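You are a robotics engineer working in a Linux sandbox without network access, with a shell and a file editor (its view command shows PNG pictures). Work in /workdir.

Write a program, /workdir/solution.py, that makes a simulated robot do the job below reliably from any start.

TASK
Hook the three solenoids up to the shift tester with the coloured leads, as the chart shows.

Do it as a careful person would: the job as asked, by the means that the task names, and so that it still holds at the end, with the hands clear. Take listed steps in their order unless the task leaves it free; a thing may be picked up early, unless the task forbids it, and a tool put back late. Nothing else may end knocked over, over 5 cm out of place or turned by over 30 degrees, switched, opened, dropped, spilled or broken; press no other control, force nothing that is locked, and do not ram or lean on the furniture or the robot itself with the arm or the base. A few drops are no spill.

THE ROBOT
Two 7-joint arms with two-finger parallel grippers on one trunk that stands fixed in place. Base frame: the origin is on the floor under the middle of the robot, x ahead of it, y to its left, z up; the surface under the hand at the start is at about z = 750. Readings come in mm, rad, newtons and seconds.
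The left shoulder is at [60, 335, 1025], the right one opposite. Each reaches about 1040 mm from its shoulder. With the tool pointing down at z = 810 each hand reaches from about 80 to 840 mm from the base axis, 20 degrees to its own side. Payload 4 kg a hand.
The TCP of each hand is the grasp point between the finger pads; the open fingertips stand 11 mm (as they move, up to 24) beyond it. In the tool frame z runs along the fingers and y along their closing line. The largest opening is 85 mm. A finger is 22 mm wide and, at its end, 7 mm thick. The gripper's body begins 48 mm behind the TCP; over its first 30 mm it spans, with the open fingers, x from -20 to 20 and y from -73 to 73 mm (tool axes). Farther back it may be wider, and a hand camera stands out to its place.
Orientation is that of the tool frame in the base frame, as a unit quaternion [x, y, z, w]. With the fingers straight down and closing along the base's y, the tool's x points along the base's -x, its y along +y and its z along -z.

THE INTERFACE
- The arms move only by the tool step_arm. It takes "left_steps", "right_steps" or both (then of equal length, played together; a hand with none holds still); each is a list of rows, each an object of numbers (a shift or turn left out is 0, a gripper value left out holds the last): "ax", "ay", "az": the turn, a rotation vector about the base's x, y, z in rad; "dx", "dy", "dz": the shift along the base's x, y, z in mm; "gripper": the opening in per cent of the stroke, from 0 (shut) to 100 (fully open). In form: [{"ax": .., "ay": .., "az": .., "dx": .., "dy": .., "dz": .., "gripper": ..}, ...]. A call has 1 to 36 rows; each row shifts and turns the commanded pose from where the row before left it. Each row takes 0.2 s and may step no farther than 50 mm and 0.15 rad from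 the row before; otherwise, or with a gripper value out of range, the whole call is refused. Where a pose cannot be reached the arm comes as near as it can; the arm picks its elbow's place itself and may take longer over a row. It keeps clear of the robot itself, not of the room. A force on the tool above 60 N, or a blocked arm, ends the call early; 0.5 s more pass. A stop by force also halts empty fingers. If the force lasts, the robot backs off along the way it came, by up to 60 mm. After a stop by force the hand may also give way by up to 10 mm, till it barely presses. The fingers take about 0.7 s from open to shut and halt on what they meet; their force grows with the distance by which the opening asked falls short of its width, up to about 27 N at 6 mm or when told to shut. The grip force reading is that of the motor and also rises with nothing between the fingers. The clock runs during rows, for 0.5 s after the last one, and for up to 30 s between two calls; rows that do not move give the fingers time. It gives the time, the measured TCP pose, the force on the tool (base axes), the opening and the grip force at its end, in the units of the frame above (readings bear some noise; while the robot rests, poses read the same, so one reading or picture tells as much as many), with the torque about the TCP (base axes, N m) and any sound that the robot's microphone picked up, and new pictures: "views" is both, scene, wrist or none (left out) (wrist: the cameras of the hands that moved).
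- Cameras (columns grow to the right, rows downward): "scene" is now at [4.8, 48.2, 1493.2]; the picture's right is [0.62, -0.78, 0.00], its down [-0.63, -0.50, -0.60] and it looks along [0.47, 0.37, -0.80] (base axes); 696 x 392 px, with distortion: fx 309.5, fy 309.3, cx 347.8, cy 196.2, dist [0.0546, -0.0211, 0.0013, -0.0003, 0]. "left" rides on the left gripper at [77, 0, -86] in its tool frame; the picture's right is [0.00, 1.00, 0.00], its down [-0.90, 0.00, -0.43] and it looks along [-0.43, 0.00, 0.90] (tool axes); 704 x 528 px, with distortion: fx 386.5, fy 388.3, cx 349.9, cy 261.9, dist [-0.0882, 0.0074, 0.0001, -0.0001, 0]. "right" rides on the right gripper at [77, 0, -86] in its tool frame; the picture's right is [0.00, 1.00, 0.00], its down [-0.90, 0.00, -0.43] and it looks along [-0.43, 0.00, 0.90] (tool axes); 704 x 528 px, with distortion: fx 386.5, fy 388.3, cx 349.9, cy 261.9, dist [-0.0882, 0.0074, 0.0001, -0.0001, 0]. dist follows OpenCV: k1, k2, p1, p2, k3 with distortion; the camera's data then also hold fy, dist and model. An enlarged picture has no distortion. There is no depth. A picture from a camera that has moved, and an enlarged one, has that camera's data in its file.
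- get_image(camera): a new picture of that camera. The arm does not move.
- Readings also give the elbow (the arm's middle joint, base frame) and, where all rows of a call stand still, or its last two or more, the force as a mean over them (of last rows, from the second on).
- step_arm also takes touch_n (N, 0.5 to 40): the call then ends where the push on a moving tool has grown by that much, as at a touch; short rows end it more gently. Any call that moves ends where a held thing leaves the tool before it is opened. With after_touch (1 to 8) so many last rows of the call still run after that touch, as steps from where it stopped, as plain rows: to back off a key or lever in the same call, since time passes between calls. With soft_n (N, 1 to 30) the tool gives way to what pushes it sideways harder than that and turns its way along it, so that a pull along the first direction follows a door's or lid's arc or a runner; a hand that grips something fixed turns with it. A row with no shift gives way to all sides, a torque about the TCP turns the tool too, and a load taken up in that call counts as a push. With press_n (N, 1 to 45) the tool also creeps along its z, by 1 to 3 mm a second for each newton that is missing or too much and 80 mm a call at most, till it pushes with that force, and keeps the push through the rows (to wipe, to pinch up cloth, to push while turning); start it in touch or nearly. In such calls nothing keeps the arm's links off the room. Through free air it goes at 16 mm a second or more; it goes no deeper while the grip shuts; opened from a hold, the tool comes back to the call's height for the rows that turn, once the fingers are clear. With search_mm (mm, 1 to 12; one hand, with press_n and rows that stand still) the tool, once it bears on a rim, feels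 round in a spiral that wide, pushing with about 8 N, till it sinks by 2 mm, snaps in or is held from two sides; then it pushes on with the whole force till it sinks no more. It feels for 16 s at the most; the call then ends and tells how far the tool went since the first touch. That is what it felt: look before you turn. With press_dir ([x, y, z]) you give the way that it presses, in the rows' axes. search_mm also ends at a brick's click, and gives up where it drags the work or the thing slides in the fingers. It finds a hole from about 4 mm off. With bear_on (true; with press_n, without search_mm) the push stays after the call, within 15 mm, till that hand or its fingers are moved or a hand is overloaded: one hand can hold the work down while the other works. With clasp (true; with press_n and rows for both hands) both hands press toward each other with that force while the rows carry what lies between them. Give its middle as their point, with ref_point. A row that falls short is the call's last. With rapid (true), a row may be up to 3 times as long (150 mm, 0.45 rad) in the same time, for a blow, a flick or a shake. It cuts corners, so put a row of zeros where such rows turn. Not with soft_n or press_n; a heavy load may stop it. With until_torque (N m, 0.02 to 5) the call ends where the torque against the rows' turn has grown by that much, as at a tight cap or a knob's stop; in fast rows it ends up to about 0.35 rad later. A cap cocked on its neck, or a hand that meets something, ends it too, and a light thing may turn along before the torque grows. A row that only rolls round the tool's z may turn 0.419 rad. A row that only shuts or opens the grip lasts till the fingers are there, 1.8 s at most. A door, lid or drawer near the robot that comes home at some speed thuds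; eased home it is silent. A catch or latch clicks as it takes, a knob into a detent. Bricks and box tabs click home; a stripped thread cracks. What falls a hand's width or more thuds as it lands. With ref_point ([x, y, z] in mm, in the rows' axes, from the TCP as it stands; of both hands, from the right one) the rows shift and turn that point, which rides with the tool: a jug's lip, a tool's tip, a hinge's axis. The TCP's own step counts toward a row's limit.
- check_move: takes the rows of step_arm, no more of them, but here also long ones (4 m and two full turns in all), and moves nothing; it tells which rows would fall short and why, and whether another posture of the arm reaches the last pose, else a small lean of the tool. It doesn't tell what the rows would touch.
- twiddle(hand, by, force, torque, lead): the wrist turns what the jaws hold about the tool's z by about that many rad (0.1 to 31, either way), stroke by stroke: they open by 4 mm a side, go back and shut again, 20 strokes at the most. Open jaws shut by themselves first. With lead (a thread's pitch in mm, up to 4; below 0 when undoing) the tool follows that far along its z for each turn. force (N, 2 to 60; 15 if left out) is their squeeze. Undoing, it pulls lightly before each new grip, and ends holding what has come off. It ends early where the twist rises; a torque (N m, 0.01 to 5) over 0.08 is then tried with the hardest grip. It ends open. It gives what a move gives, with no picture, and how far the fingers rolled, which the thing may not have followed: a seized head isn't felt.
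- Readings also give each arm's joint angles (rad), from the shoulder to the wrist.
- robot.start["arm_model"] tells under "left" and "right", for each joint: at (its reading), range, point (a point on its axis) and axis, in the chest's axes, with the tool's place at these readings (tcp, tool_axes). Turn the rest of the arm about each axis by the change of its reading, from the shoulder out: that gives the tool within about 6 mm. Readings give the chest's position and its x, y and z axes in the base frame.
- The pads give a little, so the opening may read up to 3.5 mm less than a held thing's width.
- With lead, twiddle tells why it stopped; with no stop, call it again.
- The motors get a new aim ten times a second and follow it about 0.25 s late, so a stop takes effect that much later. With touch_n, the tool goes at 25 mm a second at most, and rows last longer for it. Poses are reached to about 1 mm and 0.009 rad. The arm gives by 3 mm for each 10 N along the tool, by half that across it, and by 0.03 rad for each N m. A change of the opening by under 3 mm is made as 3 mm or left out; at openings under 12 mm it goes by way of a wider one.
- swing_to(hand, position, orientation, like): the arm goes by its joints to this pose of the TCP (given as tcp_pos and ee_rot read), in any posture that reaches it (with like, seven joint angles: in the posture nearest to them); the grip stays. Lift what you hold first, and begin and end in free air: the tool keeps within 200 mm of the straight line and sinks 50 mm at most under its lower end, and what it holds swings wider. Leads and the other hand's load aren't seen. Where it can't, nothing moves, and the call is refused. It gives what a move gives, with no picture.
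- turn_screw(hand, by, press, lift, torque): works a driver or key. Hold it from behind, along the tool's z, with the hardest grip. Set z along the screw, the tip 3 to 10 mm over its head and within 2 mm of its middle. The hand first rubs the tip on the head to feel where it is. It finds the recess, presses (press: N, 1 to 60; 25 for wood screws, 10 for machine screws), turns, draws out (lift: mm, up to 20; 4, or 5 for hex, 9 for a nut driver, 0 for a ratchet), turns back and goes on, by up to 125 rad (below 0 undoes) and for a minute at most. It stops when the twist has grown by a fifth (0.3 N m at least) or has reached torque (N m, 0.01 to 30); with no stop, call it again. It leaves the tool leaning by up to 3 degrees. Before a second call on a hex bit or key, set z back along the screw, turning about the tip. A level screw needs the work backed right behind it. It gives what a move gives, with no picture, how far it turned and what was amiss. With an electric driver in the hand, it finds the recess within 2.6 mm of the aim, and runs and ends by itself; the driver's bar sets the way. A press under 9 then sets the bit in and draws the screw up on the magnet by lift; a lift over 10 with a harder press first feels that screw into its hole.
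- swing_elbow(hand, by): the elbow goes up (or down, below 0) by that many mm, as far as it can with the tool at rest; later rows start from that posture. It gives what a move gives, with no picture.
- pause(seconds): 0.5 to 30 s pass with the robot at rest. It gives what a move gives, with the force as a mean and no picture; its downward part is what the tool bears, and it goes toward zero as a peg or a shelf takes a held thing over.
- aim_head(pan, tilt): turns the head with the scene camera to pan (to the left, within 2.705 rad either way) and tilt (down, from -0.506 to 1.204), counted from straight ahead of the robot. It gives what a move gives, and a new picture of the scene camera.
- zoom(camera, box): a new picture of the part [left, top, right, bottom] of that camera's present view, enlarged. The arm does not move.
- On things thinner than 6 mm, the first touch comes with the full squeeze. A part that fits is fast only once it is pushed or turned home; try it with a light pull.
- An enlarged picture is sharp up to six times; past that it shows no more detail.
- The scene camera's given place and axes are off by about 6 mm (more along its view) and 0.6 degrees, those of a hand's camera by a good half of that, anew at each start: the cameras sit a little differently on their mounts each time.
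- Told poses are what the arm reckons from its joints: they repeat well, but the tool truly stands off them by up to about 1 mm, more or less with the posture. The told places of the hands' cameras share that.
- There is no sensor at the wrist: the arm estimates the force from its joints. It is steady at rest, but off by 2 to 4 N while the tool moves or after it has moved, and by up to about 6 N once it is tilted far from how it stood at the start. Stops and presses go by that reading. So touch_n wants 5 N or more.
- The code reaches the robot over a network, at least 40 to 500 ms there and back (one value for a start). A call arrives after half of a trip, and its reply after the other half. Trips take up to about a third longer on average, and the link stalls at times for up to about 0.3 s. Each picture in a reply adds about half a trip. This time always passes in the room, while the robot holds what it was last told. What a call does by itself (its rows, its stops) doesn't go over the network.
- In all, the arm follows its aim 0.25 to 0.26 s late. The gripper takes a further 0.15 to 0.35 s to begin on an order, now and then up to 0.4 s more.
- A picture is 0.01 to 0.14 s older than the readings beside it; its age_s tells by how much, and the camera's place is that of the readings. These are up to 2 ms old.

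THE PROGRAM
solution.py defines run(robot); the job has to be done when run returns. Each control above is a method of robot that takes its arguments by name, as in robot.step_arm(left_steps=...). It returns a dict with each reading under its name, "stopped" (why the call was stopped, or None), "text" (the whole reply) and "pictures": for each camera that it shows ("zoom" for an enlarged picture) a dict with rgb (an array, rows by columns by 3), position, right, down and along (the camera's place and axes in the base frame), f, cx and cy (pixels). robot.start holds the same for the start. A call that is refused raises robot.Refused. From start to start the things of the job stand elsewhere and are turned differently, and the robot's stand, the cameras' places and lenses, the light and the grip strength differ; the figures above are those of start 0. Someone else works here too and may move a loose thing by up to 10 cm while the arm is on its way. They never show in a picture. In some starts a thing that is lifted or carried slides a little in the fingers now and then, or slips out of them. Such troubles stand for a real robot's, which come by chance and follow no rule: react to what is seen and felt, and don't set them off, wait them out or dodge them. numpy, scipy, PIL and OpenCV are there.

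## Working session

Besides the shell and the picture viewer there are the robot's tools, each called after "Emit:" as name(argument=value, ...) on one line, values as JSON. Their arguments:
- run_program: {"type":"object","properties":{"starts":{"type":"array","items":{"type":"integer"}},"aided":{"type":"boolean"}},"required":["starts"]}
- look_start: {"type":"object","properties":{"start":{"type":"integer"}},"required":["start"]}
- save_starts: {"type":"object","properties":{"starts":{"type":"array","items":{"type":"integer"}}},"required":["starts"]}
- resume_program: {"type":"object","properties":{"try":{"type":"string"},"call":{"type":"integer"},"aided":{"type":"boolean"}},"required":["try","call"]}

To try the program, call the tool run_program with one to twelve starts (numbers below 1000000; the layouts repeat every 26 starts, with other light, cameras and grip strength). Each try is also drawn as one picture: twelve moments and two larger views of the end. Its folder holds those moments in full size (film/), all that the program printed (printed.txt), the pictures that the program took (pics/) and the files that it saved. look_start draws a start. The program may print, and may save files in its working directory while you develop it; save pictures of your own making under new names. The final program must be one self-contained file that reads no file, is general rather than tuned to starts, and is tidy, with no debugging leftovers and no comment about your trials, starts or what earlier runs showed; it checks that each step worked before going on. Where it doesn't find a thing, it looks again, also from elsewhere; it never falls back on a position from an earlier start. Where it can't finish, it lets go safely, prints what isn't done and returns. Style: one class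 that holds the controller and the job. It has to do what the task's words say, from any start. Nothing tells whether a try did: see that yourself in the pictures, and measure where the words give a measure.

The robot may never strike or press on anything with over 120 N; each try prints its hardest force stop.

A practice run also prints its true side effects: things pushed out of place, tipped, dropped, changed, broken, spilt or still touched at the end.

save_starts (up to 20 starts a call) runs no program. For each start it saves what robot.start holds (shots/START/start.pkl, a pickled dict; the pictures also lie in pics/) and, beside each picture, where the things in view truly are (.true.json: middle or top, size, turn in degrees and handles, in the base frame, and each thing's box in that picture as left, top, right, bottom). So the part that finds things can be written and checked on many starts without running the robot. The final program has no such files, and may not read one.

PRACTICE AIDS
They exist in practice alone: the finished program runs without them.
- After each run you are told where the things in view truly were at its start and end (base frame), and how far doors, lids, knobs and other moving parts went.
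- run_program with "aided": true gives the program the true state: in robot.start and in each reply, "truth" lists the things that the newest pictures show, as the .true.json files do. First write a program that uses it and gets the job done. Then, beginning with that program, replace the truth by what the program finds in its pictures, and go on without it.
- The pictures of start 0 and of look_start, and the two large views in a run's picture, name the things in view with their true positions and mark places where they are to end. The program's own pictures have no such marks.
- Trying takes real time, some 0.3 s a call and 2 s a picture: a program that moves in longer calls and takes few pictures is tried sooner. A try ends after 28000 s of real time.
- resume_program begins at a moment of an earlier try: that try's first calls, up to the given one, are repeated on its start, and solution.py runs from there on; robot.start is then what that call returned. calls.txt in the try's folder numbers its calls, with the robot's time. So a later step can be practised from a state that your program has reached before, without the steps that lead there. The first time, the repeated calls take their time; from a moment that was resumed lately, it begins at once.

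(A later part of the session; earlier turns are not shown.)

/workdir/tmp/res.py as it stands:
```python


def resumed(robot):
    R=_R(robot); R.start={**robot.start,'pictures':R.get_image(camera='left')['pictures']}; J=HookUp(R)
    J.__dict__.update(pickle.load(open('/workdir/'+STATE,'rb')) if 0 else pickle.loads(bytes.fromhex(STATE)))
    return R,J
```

View /workdir/tmp/v.png

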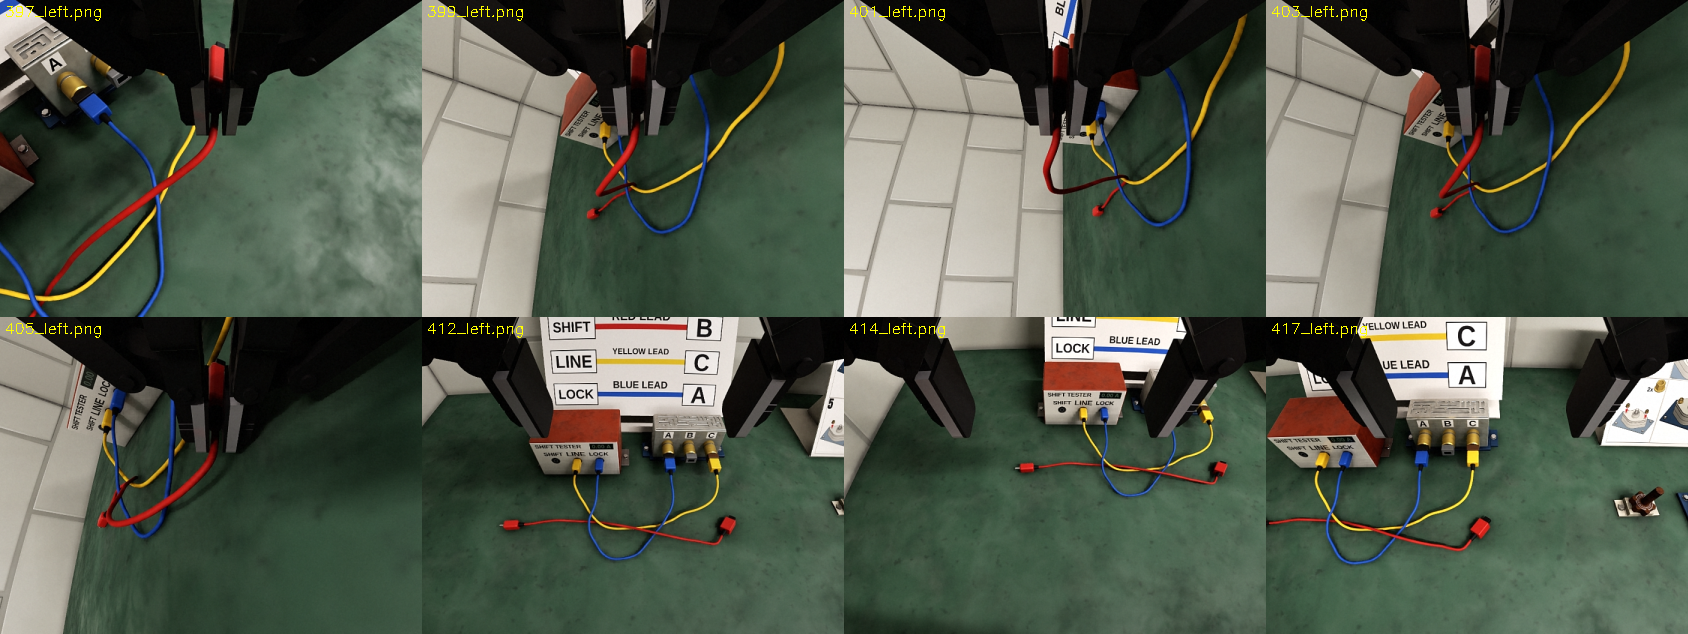

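```bash
cd /workdir && ls && wc -l src/*.py && cat build.sh && cat tmp/x13.py && cat tmp/x4.py && cat tmp/mkres.sh
```

```text
__pycache__
build.sh
final.py
pics
runs
shots
solution.py
src
start0
tmp
  332 src/a_head.py
   55 src/b_chart.py
  258 src/c_leads.py
  610 src/d_job.py
 1255 total
#!/bin/bash
cd /workdir; cat src/a_head.py src/b_chart.py src/c_leads.py src/d_job.py > final.py
if [ "$1" = final ]; then cp final.py solution.py; else cat final.py tmp/dev.py $1 > solution.py; fi
python3 -m py_compile solution.py
def run(robot):
    R,J=resumed(robot); end=('red','flat')
    def see():
        J.survey(J.loose_ends()); p=J.plugs[end]; print(heading(p[1][:,0]),roll_of(p)); return p
    plug=see(); relief, yaw = place(plug, [-27, 0, 0]), heading(plug[1][:, 0])
    chosen=None
    for over,side in itertools.product((2.0,1.7,1.4),(1,-1)):
        way=[relief_grip(relief+lift*UP,course,side*roll) for lift,course,roll in ((0,yaw,-0.45),(130,yaw,0),(130,0,0.95),(130,0,over),(130,0,0.95),(10,0,0.95))]
        away = shifted(way[-1], 15 * UP - 30 * way[-1][1][:, 2])
        ok=J.way_is_clear(way,RELIEF_GAP),J.in_reach([*way,away]); print(over,side,ok)
        if all(ok) and not chosen: chosen=way,away
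    way,away=chosen
    if J.set_down_at(way[0], RELIEF_GAP, slack=4) and J.set_gap(0) > CABLE - 2:
        for w in way[1:]: J.go(w, touch_n=10); J.look()
    J.set_gap(RELIEF_GAP)
    J.go(shifted(J.tool(), away[0] - way[-1][0]), touch_n=10)
    J.travel((WORK_POSITION, tool_axes(0))); J.take_posture()
    see()
def run(robot):
    R,J=resumed(robot)
    for _ in range(9):
        if J.loose_ends(): J.next_step()
    J.check_seated(); print(J.loose_ends())
#!/bin/bash
# mkres.sh RUN CALL body.py
cd /workdir; python3 -c "print('\nSTATE=%r'%open('runs/$1/state_%03d.pkl'%$2,'rb').read().hex())" > tmp/_state.py
cat tmp/_state.py tmp/res.py $3 > tmp/_extra.py; ./build.sh tmp/_extra.py
```

```bash
cd /workdir && cat src/d_job.py | sed -n 1,420p
```

```text
# ---------------------------------------------------------------- the job

class HookUp:
    """Moves the left arm, looks through its camera and does the job.

    An end is a pair of a lead's colour and a kind of plug.
    """

    def __init__(self, robot):
        self.robot = robot
        self.state = robot.start
        self.lens = make_view(robot.start["pictures"]["left"])
        self.lens_in_tool = chain(inverse(self.tool()), self.lens["told"])
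        self.mount = np.zeros(6)
        self.gains = np.ones(3)
        self.bench = BENCH_Z
        self.units = {}
        self.labels = {}
        self.wiring = {}
        self.seated = set()
        self.proud = {}
        self.pressed = set()
        self.views = []
        self.plugs = {}
        self.failures = Counter()
        self.shifts = Counter()
        self.popped = False

    # ---- moving

    def tool(self, hand="left"):
        return (np.array(self.state[hand + "_tcp_pos"], float),
                Rotation.from_quat(self.state[hand + "_ee_rot"]).as_matrix())

    def force(self):
        return np.array(self.state["left_force"], float)

    def heard(self, sound):
        return any(line.startswith("heard") and sound in line for line in self.state["text"].splitlines())

    def play(self, rows, hand="left", **options):
        """Plays any number of rows; tells whether they ran to their end."""
        for first in range(0, len(rows), 36):
            self.state = self.robot.step_arm(**{hand + "_steps": rows[first:first + 36]}, **options)
            self.popped |= self.heard("pop")
            if self.state["stopped"]:
                return False
        return True

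    def go(self, *poses, gap=None, stride=35.0, hand="left", **options):
        """Moves in straight lines through the poses; tells whether the hand got to the last."""
        legs = itertools.pairwise((self.tool(hand), *poses))
        rows = [step for a, b in legs for step in rows_through(poses_between(a, b, stride))]
        if gap is not None:
            rows[0]["gripper"] = 100 * gap / STROKE
        return self.play(rows + [{}], hand, **options) and np.linalg.norm(self.tool(hand)[0] - poses[-1][0]) < 6

    def set_gap(self, gap):
        """Opens or shuts the fingers; gives the width at which they halt."""
        self.play([{"gripper": 100 * gap / STROKE}, {}])
        return self.state["left_gripper_width"]

    def rise(self):
        position, axes = self.tool()
        if position[2] < self.bench + CLEAR_HEIGHT - 5:
            self.go((np.r_[position[:2], self.bench + CLEAR_HEIGHT], axes))

    def travel(self, pose, gap=STROKE):
        """Moves the empty hand to a pose high over the bench."""
        self.rise()
        return self.go(pose, gap=gap)

    def solids(self):
        """Everything that the hand has to keep clear of, as pairs of a pose and a box."""
        return ([(unit, box) for kind, unit in self.units.items() for box in BOXES[kind]]
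                + [(self.socket(end), SEATED_BOX) for end in self.seated])

    def socket(self, end):
        unit = self.units[end[1]]
        return sockets_of(unit)[self.wiring[end]], unit[1]

    def loose_ends(self):
        return sorted(set(self.wiring) - self.seated)

    def neighbours(self, end=None):
        """The solids of the loose plugs, but for that of one end."""
        return [solid for other, plug in self.plugs.items() if other != end for solid in plug_solids(plug, other[1])]

    def has_room(self, pose, gap, margin=2.5):
        return abs(yaw_of(pose[1])) < WIDEST_YAW and clearance(self.solids(), pose, gap) > margin

    def way_is_clear(self, poses, gap):
        return all(self.has_room(pose, gap) for a, b in itertools.pairwise(poses) for pose in poses_between(a, b, 12))

    def in_reach(self, poses):
        return "fall short" not in self.robot.check_move(left_steps=rows_through([self.tool(), *poses]))["text"]

    # ---- looking

    def facing(self, target, yaw, lean, distance):
        """The pose from which the hand camera sees a point from that far, clear of the fingers."""
        axes = tool_axes(yaw, lean)
        ray = axes @ self.lens_in_tool[1] @ unit_vector(np.array([0, -0.15, 1.0]))
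        return target - distance * ray - axes @ self.lens_in_tool[0], axes

    def look(self, points=None):
        """A view from the hand camera; enlarged round the points, if there are any."""
        if points is None:
            picture = self.robot.get_image(camera="left")["pictures"]["left"]
        else:
            now = mounted(dict(self.lens, told=chain(self.tool(), self.lens_in_tool)), self.mount)
            picture = self.robot.zoom(camera="left", box=box_round(now, points))["pictures"]["zoom"]
        return mounted(make_view(picture, self.gains), self.mount)

    # ---- getting ready

    def take_posture(self):
        """Brings the left arm into its working posture."""
        position, axes = WORK_POSITION, tool_axes(0)
        for detour in ([-40, 40, 70], [40, -40, 30], [-100, 0, 30]):
            with contextlib.suppress(self.robot.Refused):
                self.state = self.robot.swing_to(hand="left", position=position.tolist(), like=WORK_POSTURE,
                                                 orientation=Rotation.from_matrix(axes).as_quat().tolist())
            if np.abs(np.subtract(self.state["left_joint angles"], WORK_POSTURE)).max() < 1.0:
                return
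            self.go((position + detour, axes))

    def find_units(self):
        """Finds the tester and the valve body, and calibrates the hand camera on their sockets."""
        for y in (400, 300, 520, 180):
            self.travel((np.array([470.0, y, 1080.0]), tool_axes(0, 0.45)))
            self.gains *= white_balance(self.look()["rgb"])
            rough = spot_units(self.look(), self.bench)
            if len(rough) < 2:
                continue
            sightings = {kind: self.sight(kind, unit) for kind, unit in rough.items()}
            if min(map(len, sightings.values())) < 3:
                continue
            mount, units, misfit = adjust(sum(sightings.values(), []), rough)
            if misfit < 2.0:
                self.mount, self.units = mount, units
                self.bench = np.mean([unit[0][2] for unit in units.values()]) - SOCKET_HEIGHT
                for kind, unit in units.items():
                    views = [mounted(view, mount) for _, view, _ in sightings[kind]]
                    self.labels[kind] = read_labels(views, unit, kind)
                return True
        return False

    def sight(self, kind, unit):
        """Looks at a unit's sockets from several sides."""
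        sightings = []
        for yaw, lean, distance in ((0, 0.7, 210), (0.55, 0.45, 210), (-0.55, 0.45, 210), (0, LEAN, 210)):
            self.travel(self.facing(unit[0], heading(unit[1][:, 0]) + yaw, lean, distance))
            view = self.look(place(unit, corners([(0, 55), (-70, 70), (-15, 40)])))
            pixels = see_sockets(view, unit, kind)
            if pixels is not None:
                sightings.append((kind, view, pixels))
        return sightings

    def find_wiring(self):
        """Reads the chart, which stands behind the units."""
        behind = np.mean([place(unit, [215, -15, 105]) for unit in self.units.values()], axis=0)
        for aside, distance in ((0, 450), (-80, 420), (80, 420), (-180, 470), (180, 470)):
            middle = behind + [0, aside, 0]
            self.travel(self.facing(middle, 0, 0.8, distance))
            view = self.look(middle + corners([(0, 0), (-290, 290), (-110, 110)]))
            self.wiring = read_chart(view, middle, self.labels)
            if self.wiring:
                return True
        return False

    # ---- finding the loose plugs

    def foot(self):
        """The point on the bench between the fronts of the units."""
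        return np.r_[np.mean([unit[0][:2] for unit in self.units.values()], axis=0), self.bench]

    def area(self, height):
        """A grid over the part of the bench where the leads can lie."""
        return plane_grid(self.foot() + [-170, 0, height], [1, 0, 0], [0, 1, 0], (600, 1000), 1.0)

    def survey(self, loose):
        """Takes views of the bench till they show the loose ends, and notes how these lie."""
        self.views, fits = [], []
        for x, y, z, lean in STATIONS:
            self.travel((self.foot() + [x, y, z], tool_axes(0, lean)))
            view = mark_leads(self.look(), self.solids())
            self.views.append(view)
            for colour, kind in loose:
                spots = plug_spots(view, colour, self.area(8))
                seen = [see_plug(view, colour, [kind], spot, self.bench) for spot in spots]
                fits += [(colour, *fit) for fit in seen if fit]
            self.plugs = {}
            for colour, kind, plug, _ in sorted(fits, key=lambda fit: fit[3]):
                if all(np.linalg.norm(plug[0] - other[0]) > (40 if end[0] == colour else 12)
                       for end, other in self.plugs.items()):
                    self.plugs.setdefault((colour, kind), plug)
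            if len(self.views) >= 3 and len(self.plugs) == len(loose):
                break
        for colour in COLOURS:
            self.tell_apart((colour, "flat"), (colour, "round"))

    def tell_apart(self, flat, other):
        """From afar a connector on its side looks like a round plug; a close look shows if they are mixed up."""
        if {flat, other} <= set(self.plugs) and is_on_edge(self.plugs[flat], "flat") and not self.look_closely(flat):
            first = self.plugs
            self.plugs = first | {flat: first[other], other: on_bench(first[flat], first[other][0][2])}
            if not self.look_closely(flat):
                self.plugs = first

    def look_closely(self, end):
        """Looks at a plug from over its cable and notes how it lies; gives the view, or None if it isn't there."""
        colour, kind = end
        plug = self.plugs[end]
        self.travel(self.facing(plug[0], np.clip(heading(plug[1][:, 0]), -2.4, 2.4), LEAN, 240))
        view = self.look(place(on_bench(plug, self.bench), corners([(-50, 60), (-45, 45), (0, 0)])))
        seen = see_plug(view, colour, PLUGS, plug[0], self.bench, np.pi / 32)
        if seen is None or seen[0] != kind or np.linalg.norm(seen[1][0] - plug[0]) > 15:
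            return None
        self.plugs[end] = seen[1]
        self.views.append(mark_leads(view, self.solids()))
        return self.views[-1]

    def hidden_end(self, end):
        """A guess at an end that wasn't made out: where its cable gets farthest from the other end."""
        area = self.area(CABLE / 2)
        points = area[opened(filled(self.views, end[0], area), 2)]
        if not len(points):
            return None
        other = (end[0], "flat" if end[1] == "round" else "round")
        start = self.plugs.get(other, self.socket(other))[0]
        return points[np.argmax(np.linalg.norm(points - start, axis=1))], np.eye(3)

    def is_cramped(self, end, plug):
        """Whether the units or the plugs in them leave the hand no room to take a plug."""
        gap = PLUGS[end[1]]["size"][1] + 10
        return not all(self.has_room(plug_grip(pose, SHALLOW), gap) for pose in (plug, on_bench(plug, plug[0][2])))

    def crowding(self, end, plug, spare=0.0):
        """How badly the other leads' plugs and hanging cables are in the way of a grip on a plug."""
        width = PLUGS[end[1]]["size"][1]
        lack = spare - 3 - clearance(self.neighbours(end), plug_grip(plug, SHALLOW), width + 10)
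        hanging = clutter(self.views, end[0], on_bench(plug, self.bench), width + spare, HANGING)
        return 5 * max(lack, 0) + np.sqrt(hanging)

    def drawback(self, end, plug):
        """How bad a place would be for a loose plug."""
        x, y, _ = plug[0] - self.foot()
        amiss = [min(x + 105, 270 - abs(y)), x + 20, 350 - plug[0][0], abs(y) - 350,
                 100 * (abs(heading(plug[1][:, 0])) - 2.1)]
        amiss += [np.linalg.norm(plug[0] - place(self.socket(other), [-70, 0, 0])) - 320
                  for other in self.seated if other[0] == end[0]]
        return 2 * np.maximum(amiss, 0).sum() + self.crowding(end, plug, 10.0)

    # ---- taking and moving

    def set_down_at(self, pose, gap, slack):
        """Lowers the fingers to a pose till they touch; tells whether they got to within the slack of it."""
        back = np.cross(turn("z", yaw_of(pose[1]))[:, 0], pose[1][:, 1])
        above = shifted(pose, 25 * back)
        if self.travel(shifted(above, 90 * UP), gap) and self.go(shifted(above, 40 * UP)):
            if self.go(above, shifted(pose, 11 * back), touch_n=8):
                self.go(pose, stride=2.5, touch_n=6)
        return np.linalg.norm(self.tool()[0] - pose[0]) < slack

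    def take(self, grip, width, slack):
        """Sets the fingers down round a thing and shuts them; tells whether they hold it."""
        if self.set_down_at(grip, width + 10, slack) and -3 < self.set_gap(0) - width < 5.5:
            return True
        self.set_gap(width + 10)
        return False

    def lay_down(self, grip, width):
        """Lowers what the fingers hold, and opens them so wide that it can't stay wedged between them."""
        self.go(shifted(grip, 1.5 * UP), stride=10, touch_n=6)
        gaps = [gap for gap in (width + 25, width + 16) if self.has_room(self.tool(), gap)]
        self.set_gap(max(gaps, default=width + 9))

    def press_flat(self, kind, hold):
        """Presses a plug that the fingers have caught askew flat on the bench; gives its new pose in the hand."""
        spot = on_bench(chain(self.tool(), hold), self.bench + PLUGS[kind]["size"][2] / 2)
        level = chain(spot, inverse(hold))
        if self.go(shifted(level, 7 * UP), stride=10, touch_n=10):
            self.go(shifted(level, -2 * UP), stride=2, touch_n=6)
            self.play([{}] * 12, press_n=26)
        hold = chain(inverse(self.tool()), shifted(spot, (self.tool()[0] - level[0]) * [1, 1, 0]))
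        self.play([row(12 * UP)] * 2 + [{}])
        return hold

    def cable_grips(self, end, plug):
        """Poses in which the fingers have room to take a lead's cable, the nearest to its plug first."""
        area = self.area(CABLE / 2)
        for spot in cable_spots(filled(self.views, end[0], area), area, plug[0]):
            for way in (spot[1][:, 0], -spot[1][:, 0]):
                grip = (spot[0] + FINGER * UP, tool_axes(heading(way), 0))
                if (self.has_room(grip, CABLE + 10) and clearance(self.neighbours(), grip, CABLE + 10) > 0
                        and clutter(self.views, end[0], spot, CABLE, LYING + HANGING) == 0
                        and self.in_reach([shifted(grip, 115 * UP), grip])):
                    yield grip
                    break

    def open_place(self, end, plug, grip):
        """Where to move a grip on the cable, so that the plug comes to lie free; None if it can't move."""
        arm = plug[0] - grip[0]
        toward = unit_vector(arm * [1, 1, 0])
        follows = np.clip(1.25 - arm @ toward / 200, 0.3, 1)
        tethers = [place(self.socket(other), [-70, 0, 0]) for other in self.seated if other[0] == end[0]]
        options = []
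        for length, way, twist in itertools.product((50, 75, 100, 130, 160), np.arange(12) * np.pi / 6,
                                                    (0, 0.8, -0.8) if follows > 0.9 else (0,)):
            shift, turned = turn("z", way)[:, 0] * length, turn("z", twist)
            drawn = toward * min(shift @ toward, 0)
            moved = (grip[0] + turned @ arm + drawn + follows * (shift - drawn), turned @ plug[1])
            goal = (grip[0] + shift, turned @ grip[1])
            strain = sum(max(np.linalg.norm(goal[0] - tether) + arm @ toward - 320, 0) for tether in tethers)
            options.append((0.2 * length + 15 * abs(twist) + 2 * strain + self.drawback(end, moved), goal))
        for _, goal in sorted(options, key=lambda option: option[0])[:20]:
            if self.way_is_clear([grip, goal], CABLE + 10):
                return goal
        return None

    def shift_aside(self, end):
        """Takes a lead by its cable and moves it into the open; tells whether there was a grip to try."""
        plug = self.plugs.get(end) or self.hidden_end(end)
        if plug is None:
            return False
        first = 2 * (self.shifts[end] % 3)
        for grip in itertools.islice(self.cable_grips(end, plug), first, first + 3):
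            goal = self.open_place(end, plug, grip)
            if goal is None:
                continue
            if self.take(shifted(grip, -3.5 * UP), CABLE, slack=7):
                if self.go(shifted(grip, 40 * UP), touch_n=10):
                    self.go(shifted(goal, 40 * UP), touch_n=10)
                position, axes = self.tool()
                self.lay_down((np.r_[position[:2], grip[0][2] + 2], axes), CABLE)
            return True
        return False

    def nudge(self, end):
        """Sets the shut fingers on a plug and slides it toward more room; tells whether there was a way to."""
        if end not in self.plugs or self.look_closely(end) is None:
            return False
        plug = self.plugs[end]
        top = plug[0] + (extent(plug[1], end[1], UP) / 2 + FINGER) * UP
        options = []
        for way, yaw in itertools.product(np.arange(12) * np.pi / 6, (heading(plug[1][:, 0]), 0.0)):
            shift = turn("z", heading(plug[1][:, 0]) + way)[:, 0] * 40
            start = (top, tool_axes(yaw, 0))
            if self.way_is_clear([start, shifted(start, shift)], 0.0):
                follows = 0.35 + 0.35 * abs(np.sin(way))
                cost = self.drawback(end, shifted(plug, follows * shift)) + self.crowding(end, shifted(plug, shift / 5))
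                options.append((cost - 5 * follows + (yaw == 0), start, shift))
        if not options:
            return False
        _, start, shift = min(options, key=lambda option: option[0])
        if self.set_down_at(shifted(start, -4 * UP), 0.0, slack=10):
            self.play([row(-1.2 * UP)])
            self.play([row(shift / 12)] * 12, touch_n=7)
        return True

    def roll_over(self, end):
        """Takes a connector that stands on its side by its strain relief, and rolls it onto its face.

        The hand rolls toward the robot first and the other way next time; where the arm needs the room,
        it also turns the connector toward the units, but late: a bend in the cable holds the roll it was made at.
        """
        plug = self.plugs[end]
        relief, yaw = place(plug, [-27, 0, 0]), heading(plug[1][:, 0])
        first = np.copysign(1, -yaw) * (-1) ** self.failures[end]
        for last_yaw, side in itertools.product((yaw, yaw / 3, 0.0), (first, -first)):
            stages = ((0, yaw, -0.45), (20, yaw, 0.45), (20, last_yaw, 0.95), (10, last_yaw, 0.95))
            way = [relief_grip(relief + lift * UP, course, side * roll) for lift, course, roll in stages]
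            away = shifted(way[-1], 15 * UP - 30 * way[-1][1][:, 2])
            if self.way_is_clear(way, RELIEF_GAP) and self.in_reach([*way, away]):
                if self.set_down_at(way[0], RELIEF_GAP, slack=4) and self.set_gap(0) > CABLE - 2:
                    self.go(*way[1:], touch_n=10)
                self.set_gap(RELIEF_GAP)
                self.go(shifted(self.tool(), away[0] - way[-1][0]), touch_n=10)
                self.travel((WORK_POSITION, tool_axes(0)))
                self.take_posture()
                return

    # ---- plugging in

    def hand_at(self, socket, kind, hold, depth, offset=(0, 0)):
        """The tool's pose that puts the tip of the held plug that deep into a socket."""
        middle = [depth - PLUGS[kind]["size"][0] / 2 - PLUGS[kind]["nose"], *offset]
        return chain((place(socket, middle), socket[1]), inverse(hold))

    def way_to(self, goal, gap):
        """Poses that lead the held plug from the bench, over the other leads, to a pose before its socket."""
        position, axes = self.tool()
        for height, back in itertools.product((90, 120, 150), (25, 75)):
            level, lane = self.bench + height, goal[0][0] - back
            way = [(np.r_[position[:2], level], axes),
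                   (np.array([min(position[0], lane), position[1], level]), axes),
                   (np.array([lane, goal[0][1], level]), goal[1]),
                   (np.r_[goal[0][:2], level], goal[1])]
            if self.way_is_clear(way, gap):
                break
        return [pose for k, pose in enumerate(way) if k != 1 or position[0] > lane] + [goal]

    def take_aim(self, end, hold):
        """The socket and the plug in the hand as the camera sees them now; None if the plug is amiss."""
        colour, kind = end
        guess = chain(self.tool(), hold)
        plug = see_held(self.look(place(guess, corners([(-24, 26), (-12, 12), (-10, 11)]))), colour, kind, guess)
        if plug is None:
            return None, None
        socket = self.socket(end)
        view = self.look(place(socket, corners([(0, 0), (-15, 15), (-16, 16)])))
        score, point = peak(*match_socket(view, socket, kind, (25, 29) if kind == "round" else (25, 19)))
        return (point, socket[1]) if score > 0.55 else socket, chain(inverse(self.tool()), plug)

    def push_home(self, socket, kind, depth):
        """Pushes the held plug on from that depth; tells whether it snapped in. It ends with no push left."""
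        axis = socket[1][:, 0]
```

```bash
cd /workdir && sed -n 420,610p src/d_job.py; cat src/a_head.py | sed -n 1,140p; cat tmp/res.py
```

```text
        axis = socket[1][:, 0]
        entry, rest = self.tool()[0] - depth * axis, self.force()
        snapped, push, aside = False, 0.0, np.zeros(3)
        for _ in range(26):
            self.play([row(1.4 * axis + (0.08 * aside if push > 4 else 0))])
            load = self.force() - rest
            push, depth = -load @ axis, (self.tool()[0] - entry) @ axis
            aside, snapped = load + push * axis, self.heard("snap")
            if snapped or push > 28 or (push > 11 and depth < 2.2) or depth > PLUGS[kind]["nose"] + 4:
                break
        for _ in range(5):
            load = self.force() - rest
            if np.linalg.norm(load) < 4:
                break
            self.play([row(load * [0.42, 0.12, 0.12])])
        return snapped

    def leave(self, socket, width):
        """Lets go of a plug in its socket."""
        self.set_gap(width + 7)
        self.go(shifted(self.tool(), 30 * UP - 6 * socket[1][:, 0]), stride=10)

    def insert(self, end, hold):
        """Takes aim and pushes, a few times if need be; tells whether the plug is in and let go of."""
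        kind, width = end[1], PLUGS[end[1]]["size"][1]
        for offset in ((0, 0), (0, 0), (0, 1.3), (0, -1.3), (1.3, 0), (-1.3, 0)):
            socket, hold = self.take_aim(end, hold)
            if hold is None or not self.has_room(self.hand_at(socket, kind, hold, PLUGS[kind]["nose"]), width, 1.0):
                return False
            for depth in (-8, -4, -1.5):
                self.go(self.hand_at(socket, kind, hold, depth, offset), stride=10)
            if self.push_home(socket, kind, depth):
                self.leave(socket, width)
                return True
            self.go(self.hand_at(socket, kind, hold, -STANDOFF), stride=10)
        return False

    def plug_in(self, end, grip):
        """Takes a plug from the bench and plugs it in; if that fails, it is laid back."""
        kind, width = end[1], PLUGS[end[1]]["size"][1]
        plug = gripped(self.plugs[end])
        if not self.take(grip, width, slack=max(SHALLOW + 3 - local(plug, grip[0])[2], 4)):
            return
        up = plug[1][:, 2]
        hold = chain(inverse(shifted(grip, (self.tool()[0] - grip[0]) @ up * up)), plug)
        if is_on_edge(self.plugs[end], kind) or self.state["left_gripper_width"] > width + 0.7:
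            hold = self.press_flat(kind, hold)
        way = self.way_to(self.hand_at(self.socket(end), kind, hold, -STANDOFF), width)
        passed = list(itertools.takewhile(lambda pose: self.go(pose, touch_n=10), way))
        if len(passed) == len(way) and self.insert(end, hold):
            self.seated.add(end)
        elif self.state["left_gripper_width"] > 2:
            for pose in reversed(passed):
                self.go(pose, touch_n=12)
            self.lay_down(grip, width)

    def check_seated(self):
        """Looks at the plugs in their sockets, and notes which have come out and which stand proud."""
        self.popped = False
        out = dict.fromkeys(self.seated, np.inf)
        for (kind, unit), (yaw, lean) in itertools.product(self.units.items(), ((0, 0.15), (0.6, 0), (-0.6, 0))):
            doubtful = [end for end in out if end[1] == kind and out[end] > SNUG]
            if doubtful:
                self.travel(self.facing(place(unit, [-14, 0, 0]), heading(unit[1][:, 0]) + yaw, lean, 230))
                view = self.look(place(unit, corners([(-50, 15), (-70, 70), (0, 0)])))
                out.update({end: min(out[end], stands_out(view, *end, self.socket(end))) for end in doubtful})
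        self.seated = {end for end in out if out[end] < PLUGS[end[1]]["nose"]}
        self.proud = {end: out[end] for end in self.seated if out[end] > SNUG + 0.8 * (end in self.pressed)}

    def press_back(self, end, out):
        """Takes a plug that a tug on its cable has left proud of its socket, and pushes it home again."""
        socket, (length, width, _) = self.socket(end), PLUGS[end[1]]["size"]
        if self.take(plug_grip((place(socket, [-length / 2 - out, 0, 0]), socket[1]), SHALLOW), width, slack=4):
            self.push_home(socket, end[1], PLUGS[end[1]]["nose"] - out)
            self.pressed.add(end)
        self.leave(socket, width)

    # ---- the order of the work

    def rank(self, end):
        """Leads that the others would bury come first, then a lead that is begun, then the inner leads.

        Flat connectors go before round plugs, which fit however the cable is twisted.
        """
        colour, kind = end
        places = [plug[0] - self.foot() for other, plug in self.plugs.items() if other[0] == colour]
        exposed = any(x > -135 and abs(y) < 210 for x, y, _ in places)
        begun = any(other[0] == colour for other in self.seated)
        span = np.linalg.norm(self.socket((colour, "round"))[0] - self.socket((colour, "flat"))[0])
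        return self.failures[end] // 2, not exposed, not begun, kind != "flat", round(span / 20), -self.plugs[end][0][0]

    def is_due(self, end):
        """Whether to try an end as it lies.

        A round plug waits till its lead's connector lies flat: once it is in, the lead can't be rolled.
        """
        flat = (end[0], "flat")
        ready = flat in (end, *self.seated) or (flat in self.plugs and not is_on_edge(self.plugs[flat], "flat"))
        return ready and self.failures[end] <= 2 * self.shifts[end] + 1

    def make_room(self, end, ways):
        """Tries the ways to free an end, with another one first each time; tells whether one was taken."""
        taken = any(way(end) for way in (ways if self.shifts[end] % 2 == 0 else ways[::-1]))
        self.shifts[end] += 1
        return taken

    def best_grip(self, end, view):
        """The deepest grip on a plug for which a close view shows room."""
        plug, width = self.plugs[end], PLUGS[end[1]]["size"][1]
        if is_on_edge(plug, end[1]) and self.has_room(edge_grip(plug, self.bench), width + 10):
            return edge_grip(plug, self.bench)
        deep = plug_grip(plug, DEEP)
        free = (abs(roll_of(plug)) < 0.1 and self.has_room(deep, width + 10)
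                and clearance(self.neighbours(end), deep, width + 10) > 0
                and clutter([view], end[0], on_bench(plug, self.bench), width, LYING) == 0)
        return deep if free else plug_grip(plug, SHALLOW)

    def try_end(self, end):
        """Plugs an end in, or lays it flat, unless a close look shows it hemmed in; tells whether it was touched."""
        allowed = 6.5 + 3 * max(self.shifts[end] - 1, 0)
        if self.is_cramped(end, self.plugs[end]) or self.crowding(end, self.plugs[end]) > allowed + 12:
            return False
        view = self.look_closely(end)
        plug = self.plugs[end]
        if view is None or self.is_cramped(end, plug) or self.crowding(end, plug) > allowed:
            return False
        if abs(roll_of(plug)) > 1.25:
            self.roll_over(end)
        else:
            self.plug_in(end, self.best_grip(end, view))
        self.failures[end] += end not in self.seated
        return True

    def next_step(self):
        """Surveys the bench, then frees one loose end or plugs it in."""
        loose = self.loose_ends()
        self.survey(loose)
        ends = sorted(self.plugs, key=self.rank)
        for end in ends:
            if self.shifts[end] < 3 and self.is_cramped(end, self.plugs[end]):
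                if self.make_room(end, [self.shift_aside, self.nudge]):
                    return
        if any(self.try_end(end) for end in ends if self.is_due(end)):
            return
        for end in sorted(loose, key=lambda end: self.shifts[end]):
            if self.make_room(end, [self.nudge, self.shift_aside]):
                return

    def work(self):
        """Does the job; tells what is left undone, or gives None."""
        self.go((RIGHT_REST, FINGERS_DOWN), hand="right")
        self.take_posture()
        if not self.find_units():
            return "the tester and the valve body were not found; nothing is hooked up"
        if not self.find_wiring():
            return "the chart could not be read; nothing is hooked up"
        for _ in range(MOST_STEPS):
            if self.loose_ends():
                self.next_step()
            else:
                for end, out in self.proud.items():
                    self.press_back(end, out)
            if self.popped or not self.loose_ends():
                self.check_seated()
                if not self.loose_ends() and not self.proud:
                    return None
        return self.unplugged()

    def unplugged(self):
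        names = [f"the {colour} lead's {kind} plug" for colour, kind in [*self.loose_ends(), *self.proud]]
        return "not plugged home: " + (", ".join(names) if self.wiring else "all three leads")

    def let_go(self):
        """Lays down what the fingers may still hold, and lifts the open hand clear."""
        width = self.state["left_gripper_width"]
        if width > 2 and self.state["left_finger_force"] > 10:
            position, axes = self.tool()
            self.lay_down((np.r_[position[:2], self.bench + FINGER], axes), width)
        self.rise()
        self.set_gap(STROKE)


def run(robot):
    job = HookUp(robot)
    try:
        amiss = job.work()
    except robot.Refused as refusal:
        amiss = f"a call was refused ({refusal}); {job.unplugged()}"
    with contextlib.suppress(robot.Refused):
        job.let_go()
    print("Not done: " + amiss if amiss else "All three leads are hooked up as the chart shows.")
"""Hooks three solenoids up to the shift tester with the coloured leads, as the chart shows.

The left arm does the work, led by its hand camera. Lengths are in mm, angles in rad.
A pose is a pair (position, rotation matrix) in the base frame. The x axis of a plug runs
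along its nose, that of a unit (the tester, the valve body) into its sockets.
"""
import contextlib
import functools
import itertools
from collections import Counter

import cv2
import numpy as np
from scipy import ndimage
from scipy.optimize import least_squares
from scipy.spatial import cKDTree
from scipy.spatial.transform import Rotation

UP = np.array([0.0, 0.0, 1.0])
FINGERS_DOWN = np.diag([-1.0, 1.0, -1.0])
STROKE = 85.0
BENCH_Z = 750.0
LEAN = 0.26                  # the fingers lean toward a plug's nose by this much
SOCKET_GAP = 45.0
SOCKET_HEIGHT = 48.0
CHART_LEAN = 0.55
CLEAR_HEIGHT = 140.0         # this high over the bench the hand passes over everything
STANDOFF = 44.0              # from a plug's tip to its socket while the camera takes aim
FINGER = 24.0                # how far the nearly shut fingers reach beyond the TCP
DEEP, SHALLOW = 19.5, 25.0   # the TCP's height over a plug's middle; a shallow grip stays above lying cables
SNUG = 1.2                   # a plug that is home shows within this of its place
WIDEST_YAW = 2.6
MOST_STEPS = 30
# Where the hand surveys the bench from (x, y and z from the foot of the units, and its lean).
STATIONS = [(-220, 0, 340, 0.2), (-300, 170, 330, 0.1), (-170, -170, 310, 0.1),
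            (-130, 250, 290, 0.1), (-330, -190, 330, 0.0), (-210, -110, 170, 0.6), (-400, 60, 330, 0.0)]
# The left arm's joint angles at a position over the bench; they leave the wrist room to turn both ways.
WORK_POSTURE, WORK_POSITION = [-1.06, 0.79, -1.66, 1.67, -2.2, -1.36, -0.66], np.array([520.0, 400.0, 1030.0])
RIGHT_REST = np.array([330.0, -380.0, 1080.0])   # here the right hand is out of the way

# A plug's body (length, width, height), the radius of its edges and the length of its nose.
PLUGS = {"round": {"size": (28.0, 15.0, 15.0), "edge": 3.5, "nose": 10.0},
         "flat": {"size": (26.0, 20.0, 15.0), "edge": 2.0, "nose": 9.0}}

RELIEF_RADIUS, RELIEF_LENGTH = 4.3, 16.0
RELIEF_GAP = 15.0            # the fingers' opening round a strain relief
CABLE = 4.5
LYING, HANGING = (2.5,), (20, 26, 32, 38, 44)   # the heights at which to look for cables
GRAZE = 0.2                  # how closely an outline follows a plug

# The boxes that the units fill, as ranges of x, y and z from the middle socket.
BOXES = {"round": [((0, 84), (-84, 84), (-48, 52)), ((20, 64), (-104, 104), (-48, -40))],
         "flat": [((0, 48), (-58, 58), (-13, 13)), ((47, 108), (-73, 73), (-48, 42)),
                  ((38, 118), (-96, 96), (-48, -36))]}
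SEATED_BOX = ((-45, 0), (-11, 11), (-8, 8))

# Each lead's colour, as the channel that is strong in it and the one that is weak.
COLOURS = {"red": (0, 1), "yellow": (0, 2), "blue": (2, 0)}


# ---------------------------------------------------------------- geometry

def turn(axis, angle):
    """The rotation matrix about "x", "y" or "z"; several angles give several matrices."""
    return Rotation.from_rotvec(np.multiply.outer(angle, np.eye(3)["xyz".index(axis)])).as_matrix()


def tool_axes(yaw, lean=LEAN):
    """The tool with its camera behind the fingers, which lean toward the heading yaw."""
    return turn("z", yaw) @ turn("y", -lean) @ FINGERS_DOWN


def heading(vector):
    return float(np.arctan2(vector[1], vector[0]))


def unit_vector(vector):
    return vector / max(np.linalg.norm(vector), 1e-9)


def place(pose, points):
    """Points given in the frame of a pose, in the base frame."""
    return np.asarray(points, float) @ pose[1].T + pose[0]


def local(pose, points):
    """Points given in the base frame, in the frame of a pose."""
    return (np.asarray(points, float) - pose[0]) @ pose[1]


def chain(pose, inner):
    """A pose given in the frame of another, in the base frame."""
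    return place(pose, inner[0]), pose[1] @ inner[1]


def inverse(pose):
    return -pose[0] @ pose[1], pose[1].T


def shifted(pose, shift):
    return pose[0] + shift, pose[1]


def corners(box):
    return np.array(list(itertools.product(*box)), float)


def yaw_of(axes):
    """The heading that the tool faces."""
    return heading([axes[1, 1], -axes[0, 1]])


def poses_between(start, end, stride):
    """Evenly spaced poses of the tool from one to another; its heading never passes through the back."""
    yaws = [yaw_of(start[1]), yaw_of(end[1])]
    upright = turn("z", -yaws[0]) @ start[1]
    tilt = Rotation.from_matrix(turn("z", -yaws[1]) @ end[1] @ upright.T).as_rotvec()
    shift = end[0] - start[0]
    count = int(max(np.linalg.norm(shift) / stride, np.hypot(yaws[1] - yaws[0], np.linalg.norm(tilt)) / 0.11)) + 1
    return [(start[0] + t * shift,
             turn("z", np.interp(t, (0, 1), yaws)) @ Rotation.from_rotvec(t * tilt).as_matrix() @ upright)
            for t in np.linspace(0, 1, count + 1)]


def rows_through(poses):
    return [row(b[0] - a[0], Rotation.from_matrix(b[1] @ a[1].T).as_rotvec()) for a, b in itertools.pairwise(poses)]


def row(shift, twist=(0, 0, 0)):
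    return dict(zip(("dx", "dy", "dz", "ax", "ay", "az"), map(float, np.r_[shift, twist])))


# ---------------------------------------------------------------- cameras

def make_view(picture, gains=1.0):
    left, _, right = np.linalg.svd(np.column_stack([picture[k] for k in ("right", "down", "along")]))
    told = (np.array(picture["position"], float), left @ right)
    return {"rgb": np.clip(picture["rgb"] * gains + 0.5, 0, 255).astype(np.uint8), "told": told, "pose": told,
            "f": np.array([picture["f"], picture.get("fy", picture["f"])]),
            "c": np.array([picture["cx"], picture["cy"]]),


def resumed(robot):
    R=_R(robot); R.start={**robot.start,'pictures':R.get_image(camera='left')['pictures']}; J=HookUp(R)
    J.__dict__.update(pickle.load(open('/workdir/'+STATE,'rb')) if 0 else pickle.loads(bytes.fromhex(STATE)))
    return R,J
```

```bash
cd /workdir && cp -r src tmp/src_v7a && cat runs/044*/printed.txt | tail -30; grep -n "def relief_grip" -A12 src/*.py; grep -n "def roll_of" -A12 src/*.py; grep -n "def is_on_edge" -A6 src/*.py; cat tmp/dev.py
```

```text
-0.8215926535897934 1.5707963267948963
2.0 1 (False, True)
2.0 -1 (False, True)
1.7 1 (False, True)
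1.7 -1 (False, True)
1.4 1 (True, True)
1.4 -1 (True, True)
-0.6815926535897935 0.0
src/c_leads.py:174:def relief_grip(middle, yaw, roll):
src/c_leads.py-175-    """The tool's pose with the fingertips round a strain relief, rolled about it."""
src/c_leads.py-176-    return chain((middle, turn("z", yaw) @ turn("x", roll)), ([0, 0, FINGER - 4], tool_axes(0, 0)))
src/c_leads.py-177-
src/c_leads.py-178-
src/c_leads.py-179-# ---------------------------------------------------------------- room for the hand
src/c_leads.py-180-
src/c_leads.py-181-def mark_leads(view, solids):
src/c_leads.py-182-    """The view with masks of where the leads show and of where nothing hides the bench."""
src/c_leads.py-183-    height, width = view["rgb"].shape[:2]
src/c_leads.py-184-    x, y = (np.arange(width) - view["c"][0]) / view["f"][0], (np.arange(height)[:, None] - view["c"][1]) / view["f"][1]
src/c_leads.py-185-    clear = ((y < 0.11) | ((np.abs(x) < 0.27) & (y < 0.5))).astype(np.uint8)
src/c_leads.py-186-    for pose, box in solids:
src/c_leads.py:134:def roll_of(plug):
src/c_leads.py-135-    return np.arctan2(plug[1][2, 1], plug[1][2, 2])
src/c_leads.py-136-
src/c_leads.py-137-
src/c_leads.py-138-def is_on_edge(plug, kind):
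src/c_leads.py-139-    """Whether a twisted cable holds a connector too steeply for the fingers to right it."""
src/c_leads.py-140-    return kind == "flat" and abs(roll_of(plug)) > 0.5
src/c_leads.py-141-
src/c_leads.py-142-
src/c_leads.py-143-def on_bench(plug, bench):
src/c_leads.py-144-    """The level pose on the bench under a plug."""
src/c_leads.py-145-    return np.r_[plug[0][:2], bench], turn("z", heading(plug[1][:, 0]))
src/c_leads.py-146-
src/c_leads.py:138:def is_on_edge(plug, kind):
src/c_leads.py-139-    """Whether a twisted cable holds a connector too steeply for the fingers to right it."""
src/c_leads.py-140-    return kind == "flat" and abs(roll_of(plug)) > 0.5
src/c_leads.py-141-
src/c_leads.py-142-
src/c_leads.py-143-def on_bench(plug, bench):
src/c_leads.py-144-    """The level pose on the bench under a plug."""

# ---- development logging
import pickle, time as _t
np.set_printoptions(precision=2,suppress=True,linewidth=200)
_LOG=open('log.txt','w')
def _L(*a): print(*a,file=_LOG,flush=True)
def _f(x):
    if isinstance(x,tuple) and len(x)==2 and isinstance(x[1],np.ndarray) and x[1].shape==(3,3):
        return f"<{np.round(x[0],1).tolist()} ypr{np.round(Rotation.from_matrix(x[1]).as_euler('ZYX'),3).tolist()}>"
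    if isinstance(x,dict): return 'view' if 'rgb' in x else '{'+', '.join(f'{k}:{_f(v)}' for k,v in x.items())+'}'
    if isinstance(x,(list,tuple)): return '('+', '.join(_f(v) for v in x)+')'
    if isinstance(x,(float,np.floating)): return f'{x:.2f}'
    return str(x)
_depth=[0]; _calls=[0]
class _R:
    def __init__(s,r): s._r=r; s.start=r.start; s.Refused=r.Refused; s.n=0
    def __getattr__(s,k):
        fn=getattr(s._r,k)
        def w(**kw):
            o=fn(**kw); _calls[0]+=1
            if k in('step_arm','swing_to','pause'):
                h=[l for l in o['text'].split('\n') if l.startswith('heard') or 'fell short' in l or 'short' in l]
                _L('  '*_depth[0]+f"#{_calls[0]} {o['time']:.0f}s p{o['left_tcp_pos']} F{o['left_force']} w{o['left_gripper_width']}/{o['left_finger_force']}",(o['stopped'] or '')[:110],*h, *([np.array(o['left_joint angles'])] if k=='swing_to' or np.abs(o['left_joint angles']).max()>2.95 else []))
            else: _L('  '*_depth[0]+f'#{_calls[0]} {k}', *[f"\n      T {t['name']} {t['centre']} {t.get('yaw')} {t.get('tilt')}" for t in o.get('truth',[]) if k=='zoom' and ('plug' in t['name'] or 'connector' in t['name'])])
            return o
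        return w
def _wrap(name,fn,method):
    def w(*a,**k):
        args=a[1:] if method else a
        if method: _L('  '*_depth[0]+f'> {name}',' '.join(_f(x) for x in args if not isinstance(x,list)),_f(a[0].plugs.get(args[0])) if name in('shift_aside','nudge','roll_over','plug_in','try_end') else '')
        _depth[0]+=1; r=fn(*a,**k); _depth[0]-=1
        if name=='plug_in': _L('  '*_depth[0]+'< plug_in',args[0] in a[0].seated); return r
        _L('  '*_depth[0]+f'< {name}',_f(r) if name!='survey' else 'view '*len(a[0].views)+_f(a[0].plugs), f'{_f(a[0].plugs[args[0]])} crowd {a[0].crowding(args[0],a[0].plugs[args[0]]):.0f}' if name in('look_closely','try_end') else ''); return r
    return w
for _n in 'find_units find_wiring survey look_closely take press_flat lay_down shift_aside open_place hidden_end take_aim push_home plug_in check_seated roll_over nudge try_end press_back'.split():
    if hasattr(HookUp,_n): setattr(HookUp,_n,_wrap(_n,getattr(HookUp,_n),True))
for _n in 'adjust read_chart see_held stands_out'.split(): globals()[_n]=_wrap(_n,globals()[_n],False)
_fp=fit_plug
def fit_plug(camera,body,relief,kind,near,choices,spread):
    r=_fp(camera,body,relief,kind,near,choices,spread)
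    if spread[0]<20: _L('  '*_depth[0]+'fit',_f(chain(inverse((near,choices[len(choices)//2])),r[0])),round(r[1],3))
    return r
_ms=match_socket
def match_socket(view,unit,kind,size):
    r=_ms(view,unit,kind,size)
    if size[0]<100: s,p=peak(*r); _L('  '*_depth[0]+'socket',round(float(s),2),p-unit[0])
    return r
_ns=HookUp.next_step
def _next(self):
    pickle.dump({k:v for k,v in self.__dict__.items() if k in('gains','mount','bench','units','labels','wiring','seated','proud','pressed','failures','shifts')},open(f'state_{_calls[0]:03d}.pkl','wb'))
    _L(f'=== step at call {_calls[0]} seated {sorted(self.seated)} cpu {_t.process_time():.0f}'); return _ns(self)
HookUp.next_step=_next
_run=run
def run(robot): _run(_R(robot))
```

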